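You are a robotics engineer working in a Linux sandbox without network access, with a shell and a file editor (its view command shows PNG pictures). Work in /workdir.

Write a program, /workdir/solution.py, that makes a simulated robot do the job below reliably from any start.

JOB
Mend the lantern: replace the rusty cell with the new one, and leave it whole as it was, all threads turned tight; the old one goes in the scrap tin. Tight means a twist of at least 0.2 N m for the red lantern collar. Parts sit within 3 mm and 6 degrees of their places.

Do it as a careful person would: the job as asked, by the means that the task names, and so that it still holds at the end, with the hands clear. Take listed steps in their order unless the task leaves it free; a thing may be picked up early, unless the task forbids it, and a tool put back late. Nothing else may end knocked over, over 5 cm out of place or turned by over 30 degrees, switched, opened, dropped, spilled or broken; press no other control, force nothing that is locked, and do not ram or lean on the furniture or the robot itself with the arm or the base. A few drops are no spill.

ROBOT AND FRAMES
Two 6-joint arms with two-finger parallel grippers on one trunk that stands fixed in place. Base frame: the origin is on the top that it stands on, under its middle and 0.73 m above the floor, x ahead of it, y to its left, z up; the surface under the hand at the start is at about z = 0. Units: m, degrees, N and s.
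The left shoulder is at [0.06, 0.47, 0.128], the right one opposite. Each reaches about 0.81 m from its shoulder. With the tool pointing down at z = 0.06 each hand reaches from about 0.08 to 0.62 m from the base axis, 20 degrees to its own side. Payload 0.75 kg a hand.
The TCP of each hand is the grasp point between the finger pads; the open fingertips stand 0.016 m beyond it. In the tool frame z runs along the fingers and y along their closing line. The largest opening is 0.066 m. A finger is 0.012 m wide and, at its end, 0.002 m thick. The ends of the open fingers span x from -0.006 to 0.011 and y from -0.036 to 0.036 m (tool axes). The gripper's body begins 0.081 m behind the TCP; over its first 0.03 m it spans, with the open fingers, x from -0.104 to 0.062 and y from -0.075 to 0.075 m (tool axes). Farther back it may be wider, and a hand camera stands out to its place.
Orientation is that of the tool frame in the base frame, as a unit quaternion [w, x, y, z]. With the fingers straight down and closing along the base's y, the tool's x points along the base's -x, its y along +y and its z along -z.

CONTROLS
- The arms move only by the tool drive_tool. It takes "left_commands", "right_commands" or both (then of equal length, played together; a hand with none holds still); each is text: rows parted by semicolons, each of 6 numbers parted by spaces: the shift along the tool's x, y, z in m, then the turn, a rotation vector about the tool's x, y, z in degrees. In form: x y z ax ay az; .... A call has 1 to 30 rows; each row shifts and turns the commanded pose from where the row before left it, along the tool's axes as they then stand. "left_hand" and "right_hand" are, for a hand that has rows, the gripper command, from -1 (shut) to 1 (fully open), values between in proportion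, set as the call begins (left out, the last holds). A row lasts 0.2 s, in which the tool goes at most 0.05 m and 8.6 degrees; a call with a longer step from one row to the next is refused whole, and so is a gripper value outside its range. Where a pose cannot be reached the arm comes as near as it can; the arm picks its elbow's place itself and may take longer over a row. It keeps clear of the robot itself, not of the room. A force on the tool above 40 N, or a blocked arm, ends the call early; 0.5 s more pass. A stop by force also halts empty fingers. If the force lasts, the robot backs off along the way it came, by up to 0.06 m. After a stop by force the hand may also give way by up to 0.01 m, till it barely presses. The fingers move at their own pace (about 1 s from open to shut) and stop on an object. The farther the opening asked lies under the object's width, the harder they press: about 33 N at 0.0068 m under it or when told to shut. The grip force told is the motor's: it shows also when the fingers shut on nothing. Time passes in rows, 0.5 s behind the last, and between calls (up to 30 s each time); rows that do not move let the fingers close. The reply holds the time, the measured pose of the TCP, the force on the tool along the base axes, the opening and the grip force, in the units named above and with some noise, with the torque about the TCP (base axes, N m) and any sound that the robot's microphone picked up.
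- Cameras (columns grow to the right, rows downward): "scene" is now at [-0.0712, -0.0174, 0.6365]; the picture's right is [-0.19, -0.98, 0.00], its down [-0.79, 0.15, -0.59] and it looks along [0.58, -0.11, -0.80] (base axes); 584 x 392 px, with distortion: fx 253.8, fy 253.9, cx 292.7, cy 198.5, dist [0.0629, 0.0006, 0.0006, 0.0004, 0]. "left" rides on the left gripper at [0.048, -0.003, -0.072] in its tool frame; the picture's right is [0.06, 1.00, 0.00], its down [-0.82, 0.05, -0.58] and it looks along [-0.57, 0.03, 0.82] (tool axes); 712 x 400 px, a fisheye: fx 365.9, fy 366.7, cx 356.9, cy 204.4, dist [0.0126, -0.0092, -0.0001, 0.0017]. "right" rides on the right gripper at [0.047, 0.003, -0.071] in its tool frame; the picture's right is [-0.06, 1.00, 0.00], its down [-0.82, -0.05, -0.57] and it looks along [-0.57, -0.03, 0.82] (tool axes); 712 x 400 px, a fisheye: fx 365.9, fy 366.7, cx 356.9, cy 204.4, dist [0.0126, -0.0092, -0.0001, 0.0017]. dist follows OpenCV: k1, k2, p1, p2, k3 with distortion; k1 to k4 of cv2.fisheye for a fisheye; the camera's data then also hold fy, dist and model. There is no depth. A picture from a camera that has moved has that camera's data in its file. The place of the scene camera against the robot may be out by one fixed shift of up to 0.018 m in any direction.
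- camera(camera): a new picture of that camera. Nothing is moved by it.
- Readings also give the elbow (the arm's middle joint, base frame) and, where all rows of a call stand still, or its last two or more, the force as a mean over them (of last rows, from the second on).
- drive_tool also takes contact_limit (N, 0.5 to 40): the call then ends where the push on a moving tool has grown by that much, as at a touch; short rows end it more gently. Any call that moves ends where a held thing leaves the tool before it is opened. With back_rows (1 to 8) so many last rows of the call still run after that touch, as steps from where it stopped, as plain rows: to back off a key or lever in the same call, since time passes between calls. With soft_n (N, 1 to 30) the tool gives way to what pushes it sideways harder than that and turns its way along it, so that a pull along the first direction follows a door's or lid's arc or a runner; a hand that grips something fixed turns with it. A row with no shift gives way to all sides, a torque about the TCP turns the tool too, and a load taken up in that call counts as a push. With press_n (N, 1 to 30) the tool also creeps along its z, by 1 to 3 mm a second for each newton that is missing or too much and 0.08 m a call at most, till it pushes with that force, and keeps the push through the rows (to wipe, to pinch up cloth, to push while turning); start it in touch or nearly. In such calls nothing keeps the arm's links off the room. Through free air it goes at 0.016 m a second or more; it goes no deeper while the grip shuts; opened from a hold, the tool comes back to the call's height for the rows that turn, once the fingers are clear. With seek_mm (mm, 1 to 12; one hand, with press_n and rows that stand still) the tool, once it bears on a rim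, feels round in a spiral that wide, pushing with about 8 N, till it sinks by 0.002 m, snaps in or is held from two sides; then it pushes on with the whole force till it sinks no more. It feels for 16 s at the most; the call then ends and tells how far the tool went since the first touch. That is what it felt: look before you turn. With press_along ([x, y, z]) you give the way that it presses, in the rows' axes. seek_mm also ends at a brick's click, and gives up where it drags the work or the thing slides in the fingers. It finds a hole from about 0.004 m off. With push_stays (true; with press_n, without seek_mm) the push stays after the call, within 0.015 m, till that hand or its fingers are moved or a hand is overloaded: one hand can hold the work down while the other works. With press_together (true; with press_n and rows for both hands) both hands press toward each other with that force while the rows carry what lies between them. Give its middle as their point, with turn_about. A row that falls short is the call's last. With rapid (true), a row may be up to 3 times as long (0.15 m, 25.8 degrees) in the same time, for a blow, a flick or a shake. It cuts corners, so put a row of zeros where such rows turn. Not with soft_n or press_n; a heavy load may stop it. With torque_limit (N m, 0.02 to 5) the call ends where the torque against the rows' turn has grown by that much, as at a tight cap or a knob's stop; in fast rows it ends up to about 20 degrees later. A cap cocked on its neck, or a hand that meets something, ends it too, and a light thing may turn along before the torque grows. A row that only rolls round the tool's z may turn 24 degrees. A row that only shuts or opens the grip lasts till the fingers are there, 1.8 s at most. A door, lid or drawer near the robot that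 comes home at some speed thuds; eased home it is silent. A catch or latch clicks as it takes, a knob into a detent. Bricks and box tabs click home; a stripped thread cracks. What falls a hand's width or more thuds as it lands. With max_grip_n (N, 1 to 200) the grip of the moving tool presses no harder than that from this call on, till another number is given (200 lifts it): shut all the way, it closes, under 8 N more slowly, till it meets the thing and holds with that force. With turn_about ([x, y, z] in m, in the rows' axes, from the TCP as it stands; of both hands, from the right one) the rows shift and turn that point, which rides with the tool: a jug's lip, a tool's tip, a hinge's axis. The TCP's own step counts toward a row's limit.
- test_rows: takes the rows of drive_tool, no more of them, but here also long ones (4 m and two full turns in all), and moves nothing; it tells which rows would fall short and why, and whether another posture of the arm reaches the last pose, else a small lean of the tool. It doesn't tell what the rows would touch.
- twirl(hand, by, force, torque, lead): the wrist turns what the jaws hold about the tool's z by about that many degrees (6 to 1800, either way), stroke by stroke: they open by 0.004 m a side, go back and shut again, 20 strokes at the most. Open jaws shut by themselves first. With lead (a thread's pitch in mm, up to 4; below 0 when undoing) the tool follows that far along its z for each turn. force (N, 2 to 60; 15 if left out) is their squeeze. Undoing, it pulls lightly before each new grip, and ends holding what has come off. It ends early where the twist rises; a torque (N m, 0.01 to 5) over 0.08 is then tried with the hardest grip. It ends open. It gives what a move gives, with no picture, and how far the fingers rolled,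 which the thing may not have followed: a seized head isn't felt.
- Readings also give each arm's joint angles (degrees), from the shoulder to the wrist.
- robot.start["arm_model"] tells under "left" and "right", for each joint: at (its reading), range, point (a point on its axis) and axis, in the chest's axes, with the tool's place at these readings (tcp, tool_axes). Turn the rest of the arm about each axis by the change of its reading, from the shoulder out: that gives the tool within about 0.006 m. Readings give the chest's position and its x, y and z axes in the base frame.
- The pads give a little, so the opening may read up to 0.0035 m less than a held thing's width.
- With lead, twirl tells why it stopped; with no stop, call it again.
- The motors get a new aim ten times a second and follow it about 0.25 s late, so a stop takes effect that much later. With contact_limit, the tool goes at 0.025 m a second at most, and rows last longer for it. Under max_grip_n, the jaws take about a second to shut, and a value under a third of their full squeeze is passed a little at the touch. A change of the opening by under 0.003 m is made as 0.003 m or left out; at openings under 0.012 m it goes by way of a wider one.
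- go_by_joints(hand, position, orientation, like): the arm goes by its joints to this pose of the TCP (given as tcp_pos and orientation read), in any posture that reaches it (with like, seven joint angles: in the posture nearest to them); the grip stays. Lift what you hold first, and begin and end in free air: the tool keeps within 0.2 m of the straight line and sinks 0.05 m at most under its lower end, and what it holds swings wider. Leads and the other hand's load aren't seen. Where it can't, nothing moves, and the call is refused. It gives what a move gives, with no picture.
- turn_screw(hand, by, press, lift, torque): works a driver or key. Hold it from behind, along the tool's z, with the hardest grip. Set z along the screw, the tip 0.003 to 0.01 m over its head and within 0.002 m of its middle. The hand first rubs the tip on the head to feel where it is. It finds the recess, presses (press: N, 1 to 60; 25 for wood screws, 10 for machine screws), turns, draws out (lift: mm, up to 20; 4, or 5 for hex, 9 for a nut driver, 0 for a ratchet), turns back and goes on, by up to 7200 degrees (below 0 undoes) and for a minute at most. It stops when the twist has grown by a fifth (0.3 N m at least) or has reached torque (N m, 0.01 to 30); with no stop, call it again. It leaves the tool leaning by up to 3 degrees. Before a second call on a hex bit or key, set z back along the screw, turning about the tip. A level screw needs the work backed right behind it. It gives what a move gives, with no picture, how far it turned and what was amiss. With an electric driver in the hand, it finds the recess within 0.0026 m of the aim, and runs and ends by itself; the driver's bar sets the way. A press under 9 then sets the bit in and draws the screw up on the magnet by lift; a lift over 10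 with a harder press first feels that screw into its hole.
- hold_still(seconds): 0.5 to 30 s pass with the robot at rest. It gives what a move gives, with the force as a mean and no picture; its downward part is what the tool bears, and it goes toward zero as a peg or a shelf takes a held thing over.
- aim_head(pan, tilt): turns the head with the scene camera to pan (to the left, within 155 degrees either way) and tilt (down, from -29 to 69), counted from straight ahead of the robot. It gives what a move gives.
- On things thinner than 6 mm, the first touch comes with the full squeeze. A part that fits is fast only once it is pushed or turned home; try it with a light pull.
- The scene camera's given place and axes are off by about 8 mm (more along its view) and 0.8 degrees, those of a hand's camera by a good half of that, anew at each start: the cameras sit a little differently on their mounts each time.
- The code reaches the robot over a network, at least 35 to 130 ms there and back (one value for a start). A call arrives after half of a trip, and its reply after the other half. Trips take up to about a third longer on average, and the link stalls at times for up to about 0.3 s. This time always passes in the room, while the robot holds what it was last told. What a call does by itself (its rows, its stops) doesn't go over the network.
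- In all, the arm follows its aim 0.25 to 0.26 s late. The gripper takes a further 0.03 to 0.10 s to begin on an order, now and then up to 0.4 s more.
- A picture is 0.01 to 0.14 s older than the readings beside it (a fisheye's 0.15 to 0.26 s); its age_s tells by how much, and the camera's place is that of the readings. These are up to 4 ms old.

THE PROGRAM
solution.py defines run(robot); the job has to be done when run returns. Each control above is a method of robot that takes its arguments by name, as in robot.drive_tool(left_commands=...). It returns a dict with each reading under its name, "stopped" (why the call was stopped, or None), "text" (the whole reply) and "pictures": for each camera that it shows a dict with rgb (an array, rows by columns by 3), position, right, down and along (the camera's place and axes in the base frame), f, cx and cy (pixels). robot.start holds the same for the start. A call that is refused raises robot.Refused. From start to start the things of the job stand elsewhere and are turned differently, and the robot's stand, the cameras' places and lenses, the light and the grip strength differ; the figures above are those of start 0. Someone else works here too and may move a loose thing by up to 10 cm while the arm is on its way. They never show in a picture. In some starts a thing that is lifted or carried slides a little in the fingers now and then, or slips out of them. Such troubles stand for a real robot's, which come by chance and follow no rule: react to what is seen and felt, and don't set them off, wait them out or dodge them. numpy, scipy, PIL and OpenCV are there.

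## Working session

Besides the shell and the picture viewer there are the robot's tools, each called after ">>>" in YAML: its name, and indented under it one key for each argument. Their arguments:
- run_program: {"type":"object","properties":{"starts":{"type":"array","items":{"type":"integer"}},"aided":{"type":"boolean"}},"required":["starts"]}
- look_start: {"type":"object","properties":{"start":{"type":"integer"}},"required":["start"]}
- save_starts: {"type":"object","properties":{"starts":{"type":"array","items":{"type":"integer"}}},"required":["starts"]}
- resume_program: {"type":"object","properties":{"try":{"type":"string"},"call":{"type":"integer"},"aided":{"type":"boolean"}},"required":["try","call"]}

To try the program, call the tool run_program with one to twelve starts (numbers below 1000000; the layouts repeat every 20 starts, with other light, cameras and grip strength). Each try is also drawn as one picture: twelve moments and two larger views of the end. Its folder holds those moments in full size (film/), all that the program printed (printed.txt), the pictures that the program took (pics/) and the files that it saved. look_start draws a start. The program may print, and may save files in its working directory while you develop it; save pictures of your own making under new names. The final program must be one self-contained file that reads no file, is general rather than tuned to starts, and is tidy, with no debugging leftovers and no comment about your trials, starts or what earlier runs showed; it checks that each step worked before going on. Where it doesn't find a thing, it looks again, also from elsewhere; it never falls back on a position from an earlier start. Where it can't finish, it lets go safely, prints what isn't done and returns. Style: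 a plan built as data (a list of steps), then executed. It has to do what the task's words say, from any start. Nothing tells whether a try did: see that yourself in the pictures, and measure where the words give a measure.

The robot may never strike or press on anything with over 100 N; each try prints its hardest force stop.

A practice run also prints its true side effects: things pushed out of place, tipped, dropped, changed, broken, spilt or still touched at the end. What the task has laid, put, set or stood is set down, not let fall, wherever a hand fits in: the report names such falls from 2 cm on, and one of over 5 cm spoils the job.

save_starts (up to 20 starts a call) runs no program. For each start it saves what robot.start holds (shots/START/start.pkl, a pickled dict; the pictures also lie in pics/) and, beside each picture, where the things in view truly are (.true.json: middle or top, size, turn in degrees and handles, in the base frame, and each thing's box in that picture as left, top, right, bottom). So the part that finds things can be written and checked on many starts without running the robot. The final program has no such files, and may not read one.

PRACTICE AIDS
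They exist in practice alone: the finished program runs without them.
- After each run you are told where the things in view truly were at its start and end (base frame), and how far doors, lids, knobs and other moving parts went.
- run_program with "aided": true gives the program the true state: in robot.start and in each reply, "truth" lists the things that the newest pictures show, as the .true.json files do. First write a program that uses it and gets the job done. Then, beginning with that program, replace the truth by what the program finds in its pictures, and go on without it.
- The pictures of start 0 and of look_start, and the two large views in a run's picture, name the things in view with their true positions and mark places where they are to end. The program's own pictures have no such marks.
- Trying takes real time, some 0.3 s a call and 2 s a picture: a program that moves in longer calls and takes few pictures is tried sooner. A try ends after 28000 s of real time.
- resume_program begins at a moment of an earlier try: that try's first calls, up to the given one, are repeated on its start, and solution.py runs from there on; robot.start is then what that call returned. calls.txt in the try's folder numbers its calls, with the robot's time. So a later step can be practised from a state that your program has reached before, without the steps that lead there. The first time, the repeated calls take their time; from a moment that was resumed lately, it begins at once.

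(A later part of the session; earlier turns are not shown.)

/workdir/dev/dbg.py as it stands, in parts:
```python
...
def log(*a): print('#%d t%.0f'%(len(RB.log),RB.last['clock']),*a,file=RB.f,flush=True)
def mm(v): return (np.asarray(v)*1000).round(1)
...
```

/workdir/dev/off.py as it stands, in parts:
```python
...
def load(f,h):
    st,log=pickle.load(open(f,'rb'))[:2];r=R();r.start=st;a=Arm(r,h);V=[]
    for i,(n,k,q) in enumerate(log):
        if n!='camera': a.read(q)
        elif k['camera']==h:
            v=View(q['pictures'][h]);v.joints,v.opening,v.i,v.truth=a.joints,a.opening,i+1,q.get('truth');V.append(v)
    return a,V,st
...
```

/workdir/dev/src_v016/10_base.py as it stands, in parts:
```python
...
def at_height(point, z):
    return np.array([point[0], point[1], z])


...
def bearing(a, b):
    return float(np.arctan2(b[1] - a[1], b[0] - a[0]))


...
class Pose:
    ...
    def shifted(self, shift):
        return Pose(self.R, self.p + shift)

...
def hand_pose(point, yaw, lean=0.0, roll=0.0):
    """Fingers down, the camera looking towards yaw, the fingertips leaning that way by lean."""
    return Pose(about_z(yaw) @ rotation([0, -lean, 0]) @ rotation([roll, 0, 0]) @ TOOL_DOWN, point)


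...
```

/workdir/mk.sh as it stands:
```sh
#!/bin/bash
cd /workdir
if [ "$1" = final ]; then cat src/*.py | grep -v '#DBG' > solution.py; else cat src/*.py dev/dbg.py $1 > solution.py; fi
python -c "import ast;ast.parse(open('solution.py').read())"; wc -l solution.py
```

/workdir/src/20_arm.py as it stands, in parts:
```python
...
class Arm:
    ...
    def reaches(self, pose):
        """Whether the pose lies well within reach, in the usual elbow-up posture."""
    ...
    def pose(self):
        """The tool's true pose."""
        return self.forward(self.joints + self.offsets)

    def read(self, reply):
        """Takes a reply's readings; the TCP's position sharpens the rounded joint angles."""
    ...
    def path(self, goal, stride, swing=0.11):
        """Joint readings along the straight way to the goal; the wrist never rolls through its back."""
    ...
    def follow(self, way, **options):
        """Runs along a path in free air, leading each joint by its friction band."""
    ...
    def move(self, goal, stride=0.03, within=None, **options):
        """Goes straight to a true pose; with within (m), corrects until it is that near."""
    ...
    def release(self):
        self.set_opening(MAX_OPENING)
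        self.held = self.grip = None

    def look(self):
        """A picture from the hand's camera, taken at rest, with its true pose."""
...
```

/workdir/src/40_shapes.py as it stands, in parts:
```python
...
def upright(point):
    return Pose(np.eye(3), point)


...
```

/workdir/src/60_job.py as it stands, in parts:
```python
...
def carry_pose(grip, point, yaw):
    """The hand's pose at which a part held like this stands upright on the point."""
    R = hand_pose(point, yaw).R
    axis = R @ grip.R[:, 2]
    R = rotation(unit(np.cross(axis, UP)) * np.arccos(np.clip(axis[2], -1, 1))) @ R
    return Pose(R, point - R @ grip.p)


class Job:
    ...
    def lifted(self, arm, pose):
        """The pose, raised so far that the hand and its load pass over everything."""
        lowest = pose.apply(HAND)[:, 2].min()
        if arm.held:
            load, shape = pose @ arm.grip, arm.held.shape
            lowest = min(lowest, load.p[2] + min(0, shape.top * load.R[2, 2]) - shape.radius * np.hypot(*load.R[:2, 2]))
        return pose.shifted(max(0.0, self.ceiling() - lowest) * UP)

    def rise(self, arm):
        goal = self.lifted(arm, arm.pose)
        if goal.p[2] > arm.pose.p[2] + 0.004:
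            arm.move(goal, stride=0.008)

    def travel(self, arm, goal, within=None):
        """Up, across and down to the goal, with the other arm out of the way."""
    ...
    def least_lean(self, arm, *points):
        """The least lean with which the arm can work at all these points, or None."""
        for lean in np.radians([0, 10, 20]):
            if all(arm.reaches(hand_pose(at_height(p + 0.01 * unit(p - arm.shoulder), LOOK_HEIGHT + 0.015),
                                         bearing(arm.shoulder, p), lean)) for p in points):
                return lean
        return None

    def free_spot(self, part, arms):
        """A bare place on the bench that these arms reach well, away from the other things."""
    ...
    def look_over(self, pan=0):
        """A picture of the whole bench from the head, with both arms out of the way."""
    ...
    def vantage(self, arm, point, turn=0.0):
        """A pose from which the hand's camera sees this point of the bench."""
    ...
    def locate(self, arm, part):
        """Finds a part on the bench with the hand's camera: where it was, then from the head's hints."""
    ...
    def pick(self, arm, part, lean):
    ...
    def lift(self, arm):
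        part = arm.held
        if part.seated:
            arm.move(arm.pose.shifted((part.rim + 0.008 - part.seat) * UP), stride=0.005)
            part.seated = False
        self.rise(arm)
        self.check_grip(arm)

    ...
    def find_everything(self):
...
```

View /workdir/dev/m.png

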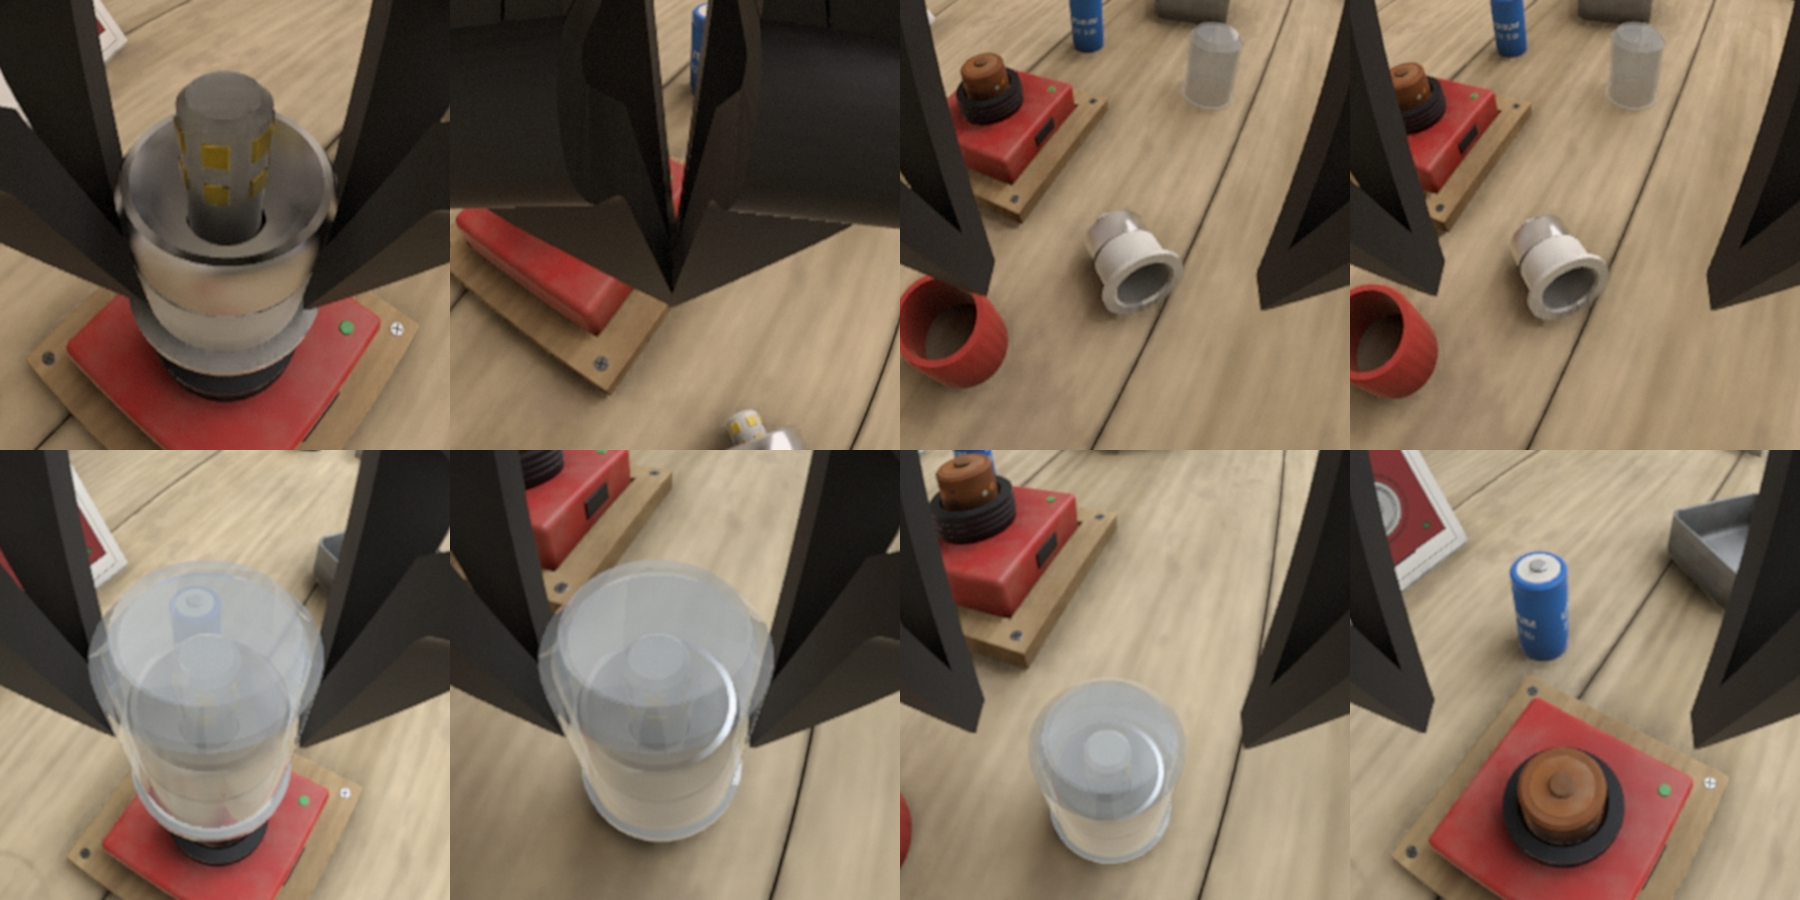

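```bash
cd /workdir; for f in runs/018_*/notes.txt; do python - $f <<'E'
import sys,re
L=open(sys.argv[1]).read().split('\n');out=[]
for i,l in enumerate(L):
    m=re.search(r'in hand .*change \[(.*?)\]',l)
    if m and max(abs(float(x)) for x in m.group(1).split())>2.5:
        j=i
        while 'closed' not in L[j]: j-=1
        k=i
        while ' put ' not in L[k]: k+=1
        out+=[x[:170] for x in L[j:k+1] if 'lower' not in x]+['']
    m=re.search(r' put .*(True|False) \[(.*?)\]',l)
    if m and max(abs(float(x)) for x in m.group(2).split())>3: out+=['!!! '+l]
print(sys.argv[1]);print('\n'.join(out))
E
done
```

```text
runs/018_start20/notes.txt

runs/018_start21/notes.txt

runs/018_start22/notes.txt
#212 t287 closed globe 0.0437 23.0 [277.3 160.2 104.4]
#216 t292           TRUE head 278 162 85 y-90 t0 | refl 278 162 90 y-89 t0 | globe 277 162 161 y-89 t0
#216 t292 in hand globe w 0.0437 at [276.6 162.3 128.4] change [-0.1  0.   0.2] tilt [ 0.2 -0.3] 0.56 [ 0.3 -0.4] 0.58
#222 t300           TRUE globe 191 -21 44 y-109 t2
#222 t300 in hand globe w 0.0437 at [189.4 -19.   12.5] change [ 1.8 -0.   5.9] tilt [ 0.7 -2.6] 0.45 [ 0.7 -2.6] 0.79
#230 t311 put globe True [-0.4 -1.2  1. ] tilt [-0.1 -0.1]

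#252 t342 closed head 0.0377 22.6 [276.4 161.6  77.4]
#256 t346           TRUE head 278 161 105 y-89 t0 | refl 279 160 110 y-89 t0
#256 t346 in hand head w 0.0377 at [276.5 162.   80.3] change [-1.   0.  11.6] tilt [ 0.2 -0.4] 0.46 [-1.6  2.2] 0.45
#261 t352           TRUE head 292 -2 42 y-98 t1 | refl 293 -3 48 y-98 t1
#261 t352 in hand head w 0.0377 at [291.4  -2.2  14.5] change [-1.1 -0.1  3.5] tilt [-0.1  0.3] 0.45 [-0.8  1.7] 0.59
#267 t360 put head True [0.2 0.6 1. ] tilt [ 0. -0.]

#252 t342 closed head 0.0377 22.6 [276.4 161.6  77.4]
#256 t346           TRUE head 278 161 105 y-89 t0 | refl 279 160 110 y-89 t0
#256 t346 in hand head w 0.0377 at [276.5 162.   80.3] change [-1.   0.  11.6] tilt [ 0.2 -0.4] 0.46 [-1.6  2.2] 0.45
#261 t352           TRUE head 292 -2 42 y-98 t1 | refl 293 -3 48 y-98 t1
#261 t352 in hand head w 0.0377 at [291.4  -2.2  14.5] change [-1.1 -0.1  3.5] tilt [-0.1  0.3] 0.45 [-0.8  1.7] 0.59
#267 t360 put head True [0.2 0.6 1. ] tilt [ 0. -0.]

runs/018_start24/notes.txt

runs/018_start25/notes.txt

runs/018_start26/notes.txt
!!! #583 t827 put collar True [ 0.8 -0.9  3.4] tilt [-0.1  0.1]
runs/018_start27/notes.txt

runs/018_start28/notes.txt
!!! #455 t610 put new cell True [ 2.1 -3.5 -1. ] tilt [-0.8  1.1]
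runs/018_start29/notes.txt
#395 t531 closed new cell 0.031 22.6 [359.2  13.1  68.7]
#398 t535           TRUE new 366 12 107 y-46 t1
#398 t535 in hand new cell w 0.031 at [359.5  10.9  70.6] change [ 1.  -0.   5.1] tilt [ 1.2 -1.8] 0.72 [ 1.2 -1.8] 0.80
#403 t540           TRUE new 331 159 112 y-39 t2
#403 t540 in hand new cell w 0.031 at [325.2 157.2  76.7] change [ 0.3 -0.  -0.3] tilt [-0.2  0.4] 0.79 [-0.1  0.3] 0.79
#403 t540 neck [-1.1  1.1  0. ] 0.69
#428 t574 put new cell True [ 0.9 -1.8 -0.3] tilt [-0.2  0.3]

runs/018_start30/notes.txt
#157 t226 closed globe 0.0435 27.2 [275.1 160.3 104.6]
#161 t231           TRUE globe 279 161 160 y-90 t0
#161 t231 in hand globe w 0.0435 at [275.8 159.6 127.6] change [ 0.2  0.  -0.1] tilt [ 0.1 -0.2] 0.63 [ 0.2 -0.3] 0.64
#165 t238           TRUE globe 257 -17 39 y-142 t2
#165 t238 in hand globe w 0.0434 at [251.8 -18.3   8. ] change [ 0.8 -0.  10.9] tilt [-0.6 -1.6] 0.61 [-0.6 -1.6] 0.89
#169 t244 put globe True [1.4 1.  0.8] tilt [-0.3 -1. ]

#228 t322 closed rusty cell 0.0308 26.6 [275.8 158.3  76.9]
#232 t328           TRUE old 279 161 108 y-89 t1
#232 t328 in hand rusty cell w 0.0308 at [275.  160.1  72.3] change [-0.7 -0.  12.3] tilt [-0.2  0.2] 0.76 [-0.2  0.2] 0.82
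#236 t333           TRUE old 129 37 128 y-115 t1
#236 t333 in hand rusty cell w 0.0308 at [124.4  36.2  93.6] change [-0.4  0.1  0.5] tilt [-0.   0.2] 0.86 [-0.1  0.2] 0.87
#236 t333 tin [130.4   3.1   0. ] [-0.1 -0.1  0. ] 0.75
#240 t337           TRUE old 136 5 95 y-115 t1
#240 t337 in hand rusty cell w 0.0308 at [131.3   4.2  60. ] change [0. 0. 0.] tilt [ 0.1 -0.4] 0.84 [ 0.1 -0.5] 0.82
#261 t367 put rusty cell True [ 1.2 -2.6  0.3] tilt [-0.1  0.6]

runs/018_start31/notes.txt

runs/018_start36/notes.txt
!!! #592 t797 put collar True [ 0.7 -3.1  4.3] tilt [-0.6  0.8]
```

```bash
cd /workdir; python - <<'E'
import pickle
for run,rng in (('018_start27',range(184,219)),):
    st,lg,V=pickle.load(open(f'runs/{run}/log.pkl','rb'))
    for i in rng:
        n,k,r=lg[i]
        if n=='camera':
            T=r['truth'];T=T['things'] if isinstance(T,dict) else T
            for t in T:
                if t['name'] in('white light head','silver reflector','clear lantern globe','red lantern foot'): print('    ',{a:b for a,b in t.items() if a!='box'})
        elif i>200: print(i+1,n,r.get('clock'),r.get('left_tcp_pos'),r.get('left_force'),r.get('left_moment'),r.get('left_gripper_width'))
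E
grep -h "recognise new cell\|recognise collar\|refine collar" runs/018_start2[0-6]/notes.txt | cut -c1-70 | head -50
```

```text
     {'name': 'white light head', 'centre': [0.279, 0.061, 0.085], 'size': [0.049, 0.049, 0.058], 'yaw': -90.0, 'tilt': 0, 'foot_top_z': [0.056, 0.114]}
     {'name': 'silver reflector', 'centre': [0.279, 0.061, 0.09], 'size': [0.038, 0.038, 0.016], 'yaw': -90.0, 'tilt': 0, 'foot_top_z': [0.082, 0.098]}
     {'name': 'clear lantern globe', 'centre': [0.279, 0.061, 0.092], 'size': [0.049, 0.049, 0.065], 'yaw': -90.0, 'tilt': 0, 'foot_top_z': [0.059, 0.124]}
     {'name': 'red lantern foot', 'centre': [0.279, 0.061, 0.028], 'size': [0.092, 0.094, 0.056], 'yaw': -90.0, 'tilt': 0, 'foot_top_z': [0.0, 0.056]}
202 drive_tool 274.9 [0.2772, 0.058, 0.1051] [0.8, -2.0, 2.3] [0.09, 0.07, 0.02] 0.0659
203 drive_tool 276.7 [0.2773, 0.0582, 0.1047] [0.9, -0.5, 2.8] [0.09, 0.1, -0.01] 0.0441
204 drive_tool 280.1 [0.2768, 0.0589, 0.1547] [0.3, -1.5, -4.2] [-0.14, -0.05, 0.01] 0.0441
205 drive_tool 281.5 [0.2767, 0.0591, 0.1744] [-0.3, 0.1, -3.6] [-0.14, 0.01, -0.02] 0.0441
206 hold_still 282.5 [0.2767, 0.0592, 0.1755] [0.4, -1.2, -4.0] [-0.1, -0.02, 0.01] 0.0441
     {'name': 'white light head', 'centre': [0.279, 0.064, 0.156], 'size': [0.049, 0.049, 0.058], 'yaw': -90.0, 'tilt': 1, 'foot_top_z': [0.126, 0.186]}
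     {'name': 'silver reflector', 'centre': [0.279, 0.063, 0.161], 'size': [0.038, 0.038, 0.016], 'yaw': -90.0, 'tilt': 1, 'foot_top_z': [0.152, 0.169]}
     {'name': 'clear lantern globe', 'centre': [0.279, 0.063, 0.162], 'size': [0.049, 0.049, 0.065], 'yaw': -90.0, 'tilt': 1, 'foot_top_z': [0.129, 0.195]}
     {'name': 'red lantern foot', 'centre': [0.279, 0.061, 0.028], 'size': [0.092, 0.094, 0.056], 'yaw': -90.0, 'tilt': 0, 'foot_top_z': [0.0, 0.056]}
208 drive_tool 284.6 [0.1488, 0.1739, 0.1783] [0.9, -4.0, 0.1] [0.1, -0.01, -0.01] 0.0441
209 drive_tool 287.4 [0.1491, 0.1749, 0.0643] [0.4, -0.6, 1.5] [0.11, 0.02, 0.01] 0.0441
210 hold_still 288.5 [0.1489, 0.1751, 0.0636] [0.9, -1.3, 1.7] [0.11, 0.01, -0.04] 0.0441
     {'name': 'white light head', 'centre': [0.152, 0.178, 0.044], 'size': [0.049, 0.049, 0.058], 'yaw': -101.0, 'tilt': 0, 'foot_top_z': [0.015, 0.073]}
     {'name': 'silver reflector', 'centre': [0.152, 0.178, 0.049], 'size': [0.038, 0.038, 0.016], 'yaw': -101.0, 'tilt': 0, 'foot_top_z': [0.041, 0.057]}
     {'name': 'clear lantern globe', 'centre': [0.152, 0.178, 0.05], 'size': [0.049, 0.049, 0.065], 'yaw': -101.0, 'tilt': 0, 'foot_top_z': [0.018, 0.083]}
     {'name': 'red lantern foot', 'centre': [0.279, 0.061, 0.028], 'size': [0.092, 0.094, 0.056], 'yaw': -90.0, 'tilt': 0, 'foot_top_z': [0.0, 0.056]}
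212 drive_tool 290.0 [0.149, 0.1747, 0.0608] [0.1, -1.6, 1.7] [0.12, -0.02, -0.05] 0.0441
213 drive_tool 291.3 [0.1486, 0.1739, 0.0578] [-0.3, -0.7, 1.4] [0.1, 0.02, -0.06] 0.0441
214 drive_tool 292.7 [0.1486, 0.1742, 0.0545] [0.3, -1.3, 1.5] [0.08, -0.02, -0.05] 0.0441
215 drive_tool 294.1 [0.1473, 0.1753, 0.0513] [0.3, -0.2, 0.9] [0.14, -0.02, -0.05] 0.0441
216 drive_tool 295.4 [0.1474, 0.1749, 0.0492] [-0.1, -1.0, 2.2] [0.12, 0.0, -0.05] 0.0441
217 drive_tool 296.8 [0.1479, 0.1732, 0.0487] [-0.6, 1.3, 14.4] [0.26, -0.06, -0.01] 0.0441
218 drive_tool 298.0 [0.1478, 0.1732, 0.0487] [1.7, -0.9, 9.3] [0.18, 0.02, 0.0] 0.0441
219 drive_tool 300.4 [0.1476, 0.1732, 0.0487] [-0.1, -0.4, 0.0] [0.07, -0.03, 0.0] 0.0659
#46 t58 recognise new cell [315.1  52.6   0. ] 0.93 [0.33]
#192 t264 refine collar [210.4  19.5   0. ] [0.  0.1 0. ] 0.95
#378 t519 recognise new cell [314.9  52.6   0. ] 0.93 [0.25, 0.25]
#544 t735 recognise collar [210.3  19.5   0. ] 0.97 [0.16, 0.17, 0.26]
#549 t741 refine collar [210.4  19.5   0. ] [ 0.1 -0.   0. ] 0.95
#48 t62 recognise new cell [325.7 -46.2   0. ] 0.93 [0.2]
#186 t261 refine collar [250.8 259.3   0. ] [-0.   0.1  0. ] 0.95
#49 t60 recognise new cell [245.8  79.4   0. ] 0.88 [0.32]
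#194 t262 refine collar [310.5 339.9   0. ] [-0.3 -0.4  0. ] 0.94
#381 t510 recognise new cell [245.6  79.7   0. ] 0.89 [0.22]
#554 t733 recognise collar [310.8 340.1   0. ] 0.93 [0.19, 0.2, 0.31]
#559 t738 refine collar [310.5 340.2   0. ] [-0.3  0.1  0. ] 0.96
#46 t60 recognise new cell [236.  -18.3   0. ] 0.97 [0.23, 0.34]
#188 t268 refine collar [250.2 259.9   0. ] [ 0.1 -0.2  0. ] 0.98
#385 t543 recognise new cell [236.  -18.2   0. ] 0.98 [0.18]
#562 t782 recognise collar [250.4 260.    0. ] 0.97 [0.2, 0.2, 0.21]
#567 t788 refine collar [250.2 259.9   0. ] [-0.2 -0.   0. ] 0.99
#46 t58 recognise new cell [384.3  23.6   0. ] 0.98 [0.21]
#187 t260 refine collar [209.4  18.7   0. ] [ 0.2 -0.3  0. ] 0.94
#376 t520 recognise new cell [384.1  23.3   0. ] 0.96 [0.2, 0.26]
#540 t739 recognise collar [209.2  18.5   0. ] 0.98 [0.1, 0.13, 0.18]
#546 t746 refine collar [209.4  18.8   0. ] [0.2 0.3 0. ] 0.90
#90 t120 recognise new cell [375.3 -86.9   0. ] 0.99 [0.39, 0.41]
#181 t262 refine collar [270.3 299.5   0. ] [0.1 0.1 0. ] 0.94
#324 t465 recognise new cell [375.7 -86.6   0. ] 0.99 [0.4]
#366 t526 recognise new cell [149.2  62.7   0. ] 0.99 [0.23, 0.3]
#527 t747 recognise collar [270.5 299.3   0. ] 0.95 [0.16, 0.22, 0.25]
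#532 t753 refine collar [270.4 299.5   0. ] [-0.1  0.2  0. ] 0.94
```

```bash
cd /workdir; cat > solution.py <<'E'
def run(robot):
    Z="0 0 0 0 0 0"
    def d(rows,**k):
        r=robot.drive_tool(left_commands=rows,**k)
        ex=[l for l in r['text'].split('\n') if l and not l.startswith(('clock','left','right','chest','head pan','taken'))]
        if ex: print(ex)
        return r
    def see(tag):
        r=robot.hold_still(seconds=.5);T=robot.camera(camera='left')['truth'];T=T['things'] if isinstance(T,dict) else T
        print(tag,r['left_tcp_pos'],r['left_gripper_width'],[(t['name'][:5],t['centre'],t['yaw'],t['tilt']) for t in T if t['name'] in('white light head','silver reflector','clear lantern globe')])
    def dz(z,n=4): d(';'.join([f'0 0 {z/n} 0 0 0']*n+[Z]))
    see('start')
    for g,up in ((25,0),(8,0),(25,.014)):
        dz(-up)
        d(f'{Z};{Z};{Z}',left_hand=-1,max_grip_n=g);see('shut %d'%g)
        dz(-.02);see('lifted')
        d(';'.join(['0 0 -.01 0 0 0','0 0 .01 0 0 0']*3+[Z]));see('shaken')
        for _ in range(12):
            r=d(f'0 0 .003 0 0 0;{Z};{Z}')
            if r['left_force'][2]>6: break
        d(f'0 0 -.002 0 0 0;{Z};{Z}',left_hand=1);see('open')
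E
```

```text
(no output)
```

>>> resume_program:
  try: "018_start27"
  call: 219
  aided: true

```text
start 27: the program ran to its end; ended at 371 s after 67 calls; force stops 0; side effects: none; picture: runs/019_start27/film.png
truly, at the start (base frame, m): cell middle [0.356, -0.037, 0.035], turned -126.0 degrees; white light head middle [0.28, 0.06, 0.085], turned -90.0 degrees; silver reflector middle [0.28, 0.06, 0.09], turned -90.0 degrees; clear lantern globe middle [0.28, 0.06, 0.092], turned -90.0 degrees; red lantern collar middle [0.28, 0.06, 0.059], turned -90.0 degrees; scrap tin top [0.264, -0.196, 0.004], turned -122.0 degrees; red lantern foot middle [0.279, 0.06, 0.028], turned -90.0 degrees; scrap tin middle [0.264, -0.196, 0.02], turned -122.0 degrees; leaflet middle [0.588, 0.105, 0.133], turned -95.0 degrees; brown switch dome middle [0.44, -0.435, 0.013], turned -90.0 degrees; porcelain fuse cover middle [0.33, -0.46, 0.016], turned -86.0 degrees; red cartridge fuse middle [0.225, -0.468, 0.011], turned -86.0 degrees; porcelain fuse cover middle [0.33, -0.53, 0.016], turned -88.0 degrees
truly, at the end (base frame, m): cell middle [0.356, -0.037, 0.035], turned -126.0 degrees; white light head middle [0.153, 0.167, 0.029], turned -103.0 degrees; silver reflector middle [0.153, 0.166, 0.034], turned -103.0 degrees; clear lantern globe middle [0.153, 0.166, 0.036], turned -103.0 degrees; red lantern collar middle [0.253, 0.235, 0.021], turned 91.0 degrees; rusty cell middle [0.28, 0.061, 0.043], turned -90.0 degrees; scrap tin top [0.264, -0.196, 0.004], turned -122.0 degrees; red lantern foot middle [0.279, 0.061, 0.028], turned -90.0 degrees; porcelain fuse cover middle [0.33, -0.46, 0.016], turned -86.0 degrees; red cartridge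 fuse middle [0.225, -0.468, 0.011], turned -86.0 degrees; porcelain fuse cover middle [0.33, -0.53, 0.016], turned -88.0 degrees; blue cartridge fuse middle [0.225, -0.534, 0.011], turned -87.0 degrees; brown switch dome middle [0.44, -0.435, 0.013], turned -90.0 degrees; porcelain fuse cover middle [0.33, -0.6, 0.016], turned -93.0 degrees; porcelain tumbler switch middle [0.44, -0.52, 0.02], turned -90.0 degrees; yellow cartridge fuse middle [0.225, -0.6, 0.011], turned -95.0 degrees
start [0.1475, 0.1733, 0.0487] 0.0659 [('white', [0.151, 0.176, 0.029], -102.0, 0), ('silve', [0.151, 0.176, 0.034], -102.0, 0), ('clear', [0.151, 0.176, 0.036], -102.0, 0)]
shut 25 [0.1474, 0.1738, 0.0486] 0.0441 [('white', [0.151, 0.176, 0.029], -102.0, 0), ('silve', [0.151, 0.176, 0.034], -102.0, 0), ('clear', [0.151, 0.176, 0.035], -102.0, 0)]
lifted [0.145, 0.1793, 0.0603] 0.0441 [('white', [0.149, 0.182, 0.029], -102.0, 0), ('silve', [0.148, 0.182, 0.034], -102.0, 0), ('clear', [0.149, 0.182, 0.047], -101.0, 1)]
shaken [0.146, 0.1763, 0.0672] 0.0441 [('white', [0.149, 0.18, 0.029], -101.0, 0), ('silve', [0.149, 0.18, 0.034], -101.0, 0), ('clear', [0.149, 0.179, 0.054], -101.0, 1)]
open [0.1471, 0.1728, 0.0464] 0.0659 [('white', [0.151, 0.176, 0.029], -101.0, 0), ('silve', [0.151, 0.175, 0.034], -101.0, 0), ('clear', [0.151, 0.174, 0.036], -101.0, 0)]
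shut 8 [0.1466, 0.1735, 0.0458] 0.0445 [('white', [0.15, 0.176, 0.029], -101.0, 0), ('silve', [0.15, 0.176, 0.034], -101.0, 0), ('clear', [0.15, 0.175, 0.035], -102.0, 0)]
lifted [0.1443, 0.1787, 0.0586] 0.0445 [('white', [0.148, 0.18, 0.029], -102.0, 0), ('silve', [0.148, 0.181, 0.034], -101.0, 0), ('clear', [0.148, 0.18, 0.048], -102.0, 1)]
shaken [0.1468, 0.175, 0.0656] 0.0445 [('white', [0.15, 0.177, 0.029], -102.0, 0), ('silve', [0.15, 0.178, 0.034], -102.0, 0), ('clear', [0.151, 0.177, 0.055], -102.0, 0)]
open [0.1476, 0.1731, 0.0444] 0.0659 [('white', [0.151, 0.174, 0.029], -103.0, 0), ('silve', [0.151, 0.173, 0.034], -102.0, 0), ('clear', [0.151, 0.174, 0.036], -103.0, 0)]
shut 25 [0.1455, 0.1785, 0.052] 0.0425 [('white', [0.151, 0.174, 0.029], -103.0, 0), ('silve', [0.151, 0.173, 0.034], -102.0, 0), ('clear', [0.151, 0.173, 0.037], -102.0, 0)]
lifted [0.1447, 0.1791, 0.0695] 0.0425 [('white', [0.151, 0.174, 0.029], -103.0, 0), ('silve', [0.151, 0.173, 0.034], -102.0, 0), ('clear', [0.151, 0.174, 0.055], -102.0, 0)]
shaken [0.1462, 0.1756, 0.0779] 0.0425 [('white', [0.152, 0.172, 0.029], -103.0, 0), ('silve', [0.152, 0.171, 0.034], -103.0, 0), ('clear', [0.152, 0.17, 0.063], -102.0, 1)]
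open [0.1471, 0.1725, 0.05] 0.0655 [('white', [0.153, 0.167, 0.029], -103.0, 0), ('silve', [0.153, 0.166, 0.034], -103.0, 0), ('clear', [0.153, 0.166, 0.036], -103.0, 0)]
```

```bash
cd /workdir; cat > dev/drop1.py <<'E'

TN={'collar':'red lantern collar','globe':'clear lantern globe','head':'white light head','rusty cell':'rusty cell','new cell':'cell'}
def truth_of(name):
    T=RB.log[-1][2].get('truth') or [];T=T['things'] if isinstance(T,dict) else T
    for t in T:
        if t['name']==TN[name] and 'centre' in t: return t
def dev_drop(job,name):
    rng=np.random.default_rng(int(abs(job.worker.offsets).sum()*1e7)+len(name))
    part=job.parts[name];arm=job.worker
    try:
        if not part.seated: job.locate(arm,part)
        lean=job.least_lean(arm,part.pose.p)
        if lean is None: return
        seated=part.seated
        job.pick(arm,part,lean);job.lift(arm)
        a=bearing(job.lantern.p,job.free_spot(part,[arm]))+rng.uniform(-.3,.3);d=np.array([np.cos(a),np.sin(a),0]);dist=rng.uniform(.015,.1)
        if not seated:
            job.travel(arm,job.lifted(arm,carry_pose(arm.grip,job.lantern.p+dist*d,bearing(arm.shoulder,job.lantern.p))))
        else: arm.move(arm.pose.shifted(dist*d))
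        log('DROP',name,mm(dist*d),mm((arm.pose@arm.grip).p))
        arm.follow(arm.path(arm.pose.shifted(.09*d),.03),opening=.066);arm.held=arm.grip=None
        job.look_over();t=truth_of(name)
        log('FELL',name,t and (t['centre'],t['tilt']))
        if not t: part.pose=None;return
        part.pose=upright(np.array([*t['centre'][:2],max(0,t['foot_top_z'][1]-part.shape.top)]))
        p=at_height(part.pose.p,0)
        arm=job.worker
        if t['tilt']<8 and t['foot_top_z'][0]<.003: return
        for turn in (0,.9,-.9):
            v=job.vantage(arm,p,turn)
            if v: job.travel(arm,v);arm.look()
        v=job.lifted(arm,hand_pose(at_height(p,.1),bearing(arm.shoulder,p),-.3))
        if arm.reaches(v): job.travel(arm,v);arm.look()
    except Trouble as e:
        log('DEVFAIL',e)
        if arm.held: arm.release()
        job.rise(arm)
def quick_find(job):
    job.nearest_arm=lambda part: job.worker
    job.tin_skip=True
    try: Job.find_everything(job)
    except Trouble as e: log('DEVFAIL',e)
PLAN=[('find',quick_find),PLAN[1]]+[('drop '+n,dev_drop,n) for n in('collar','globe','head','rusty cell','new cell')]
E
./mk.sh dev/drop1.py
```

```text
1573 solution.py
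```

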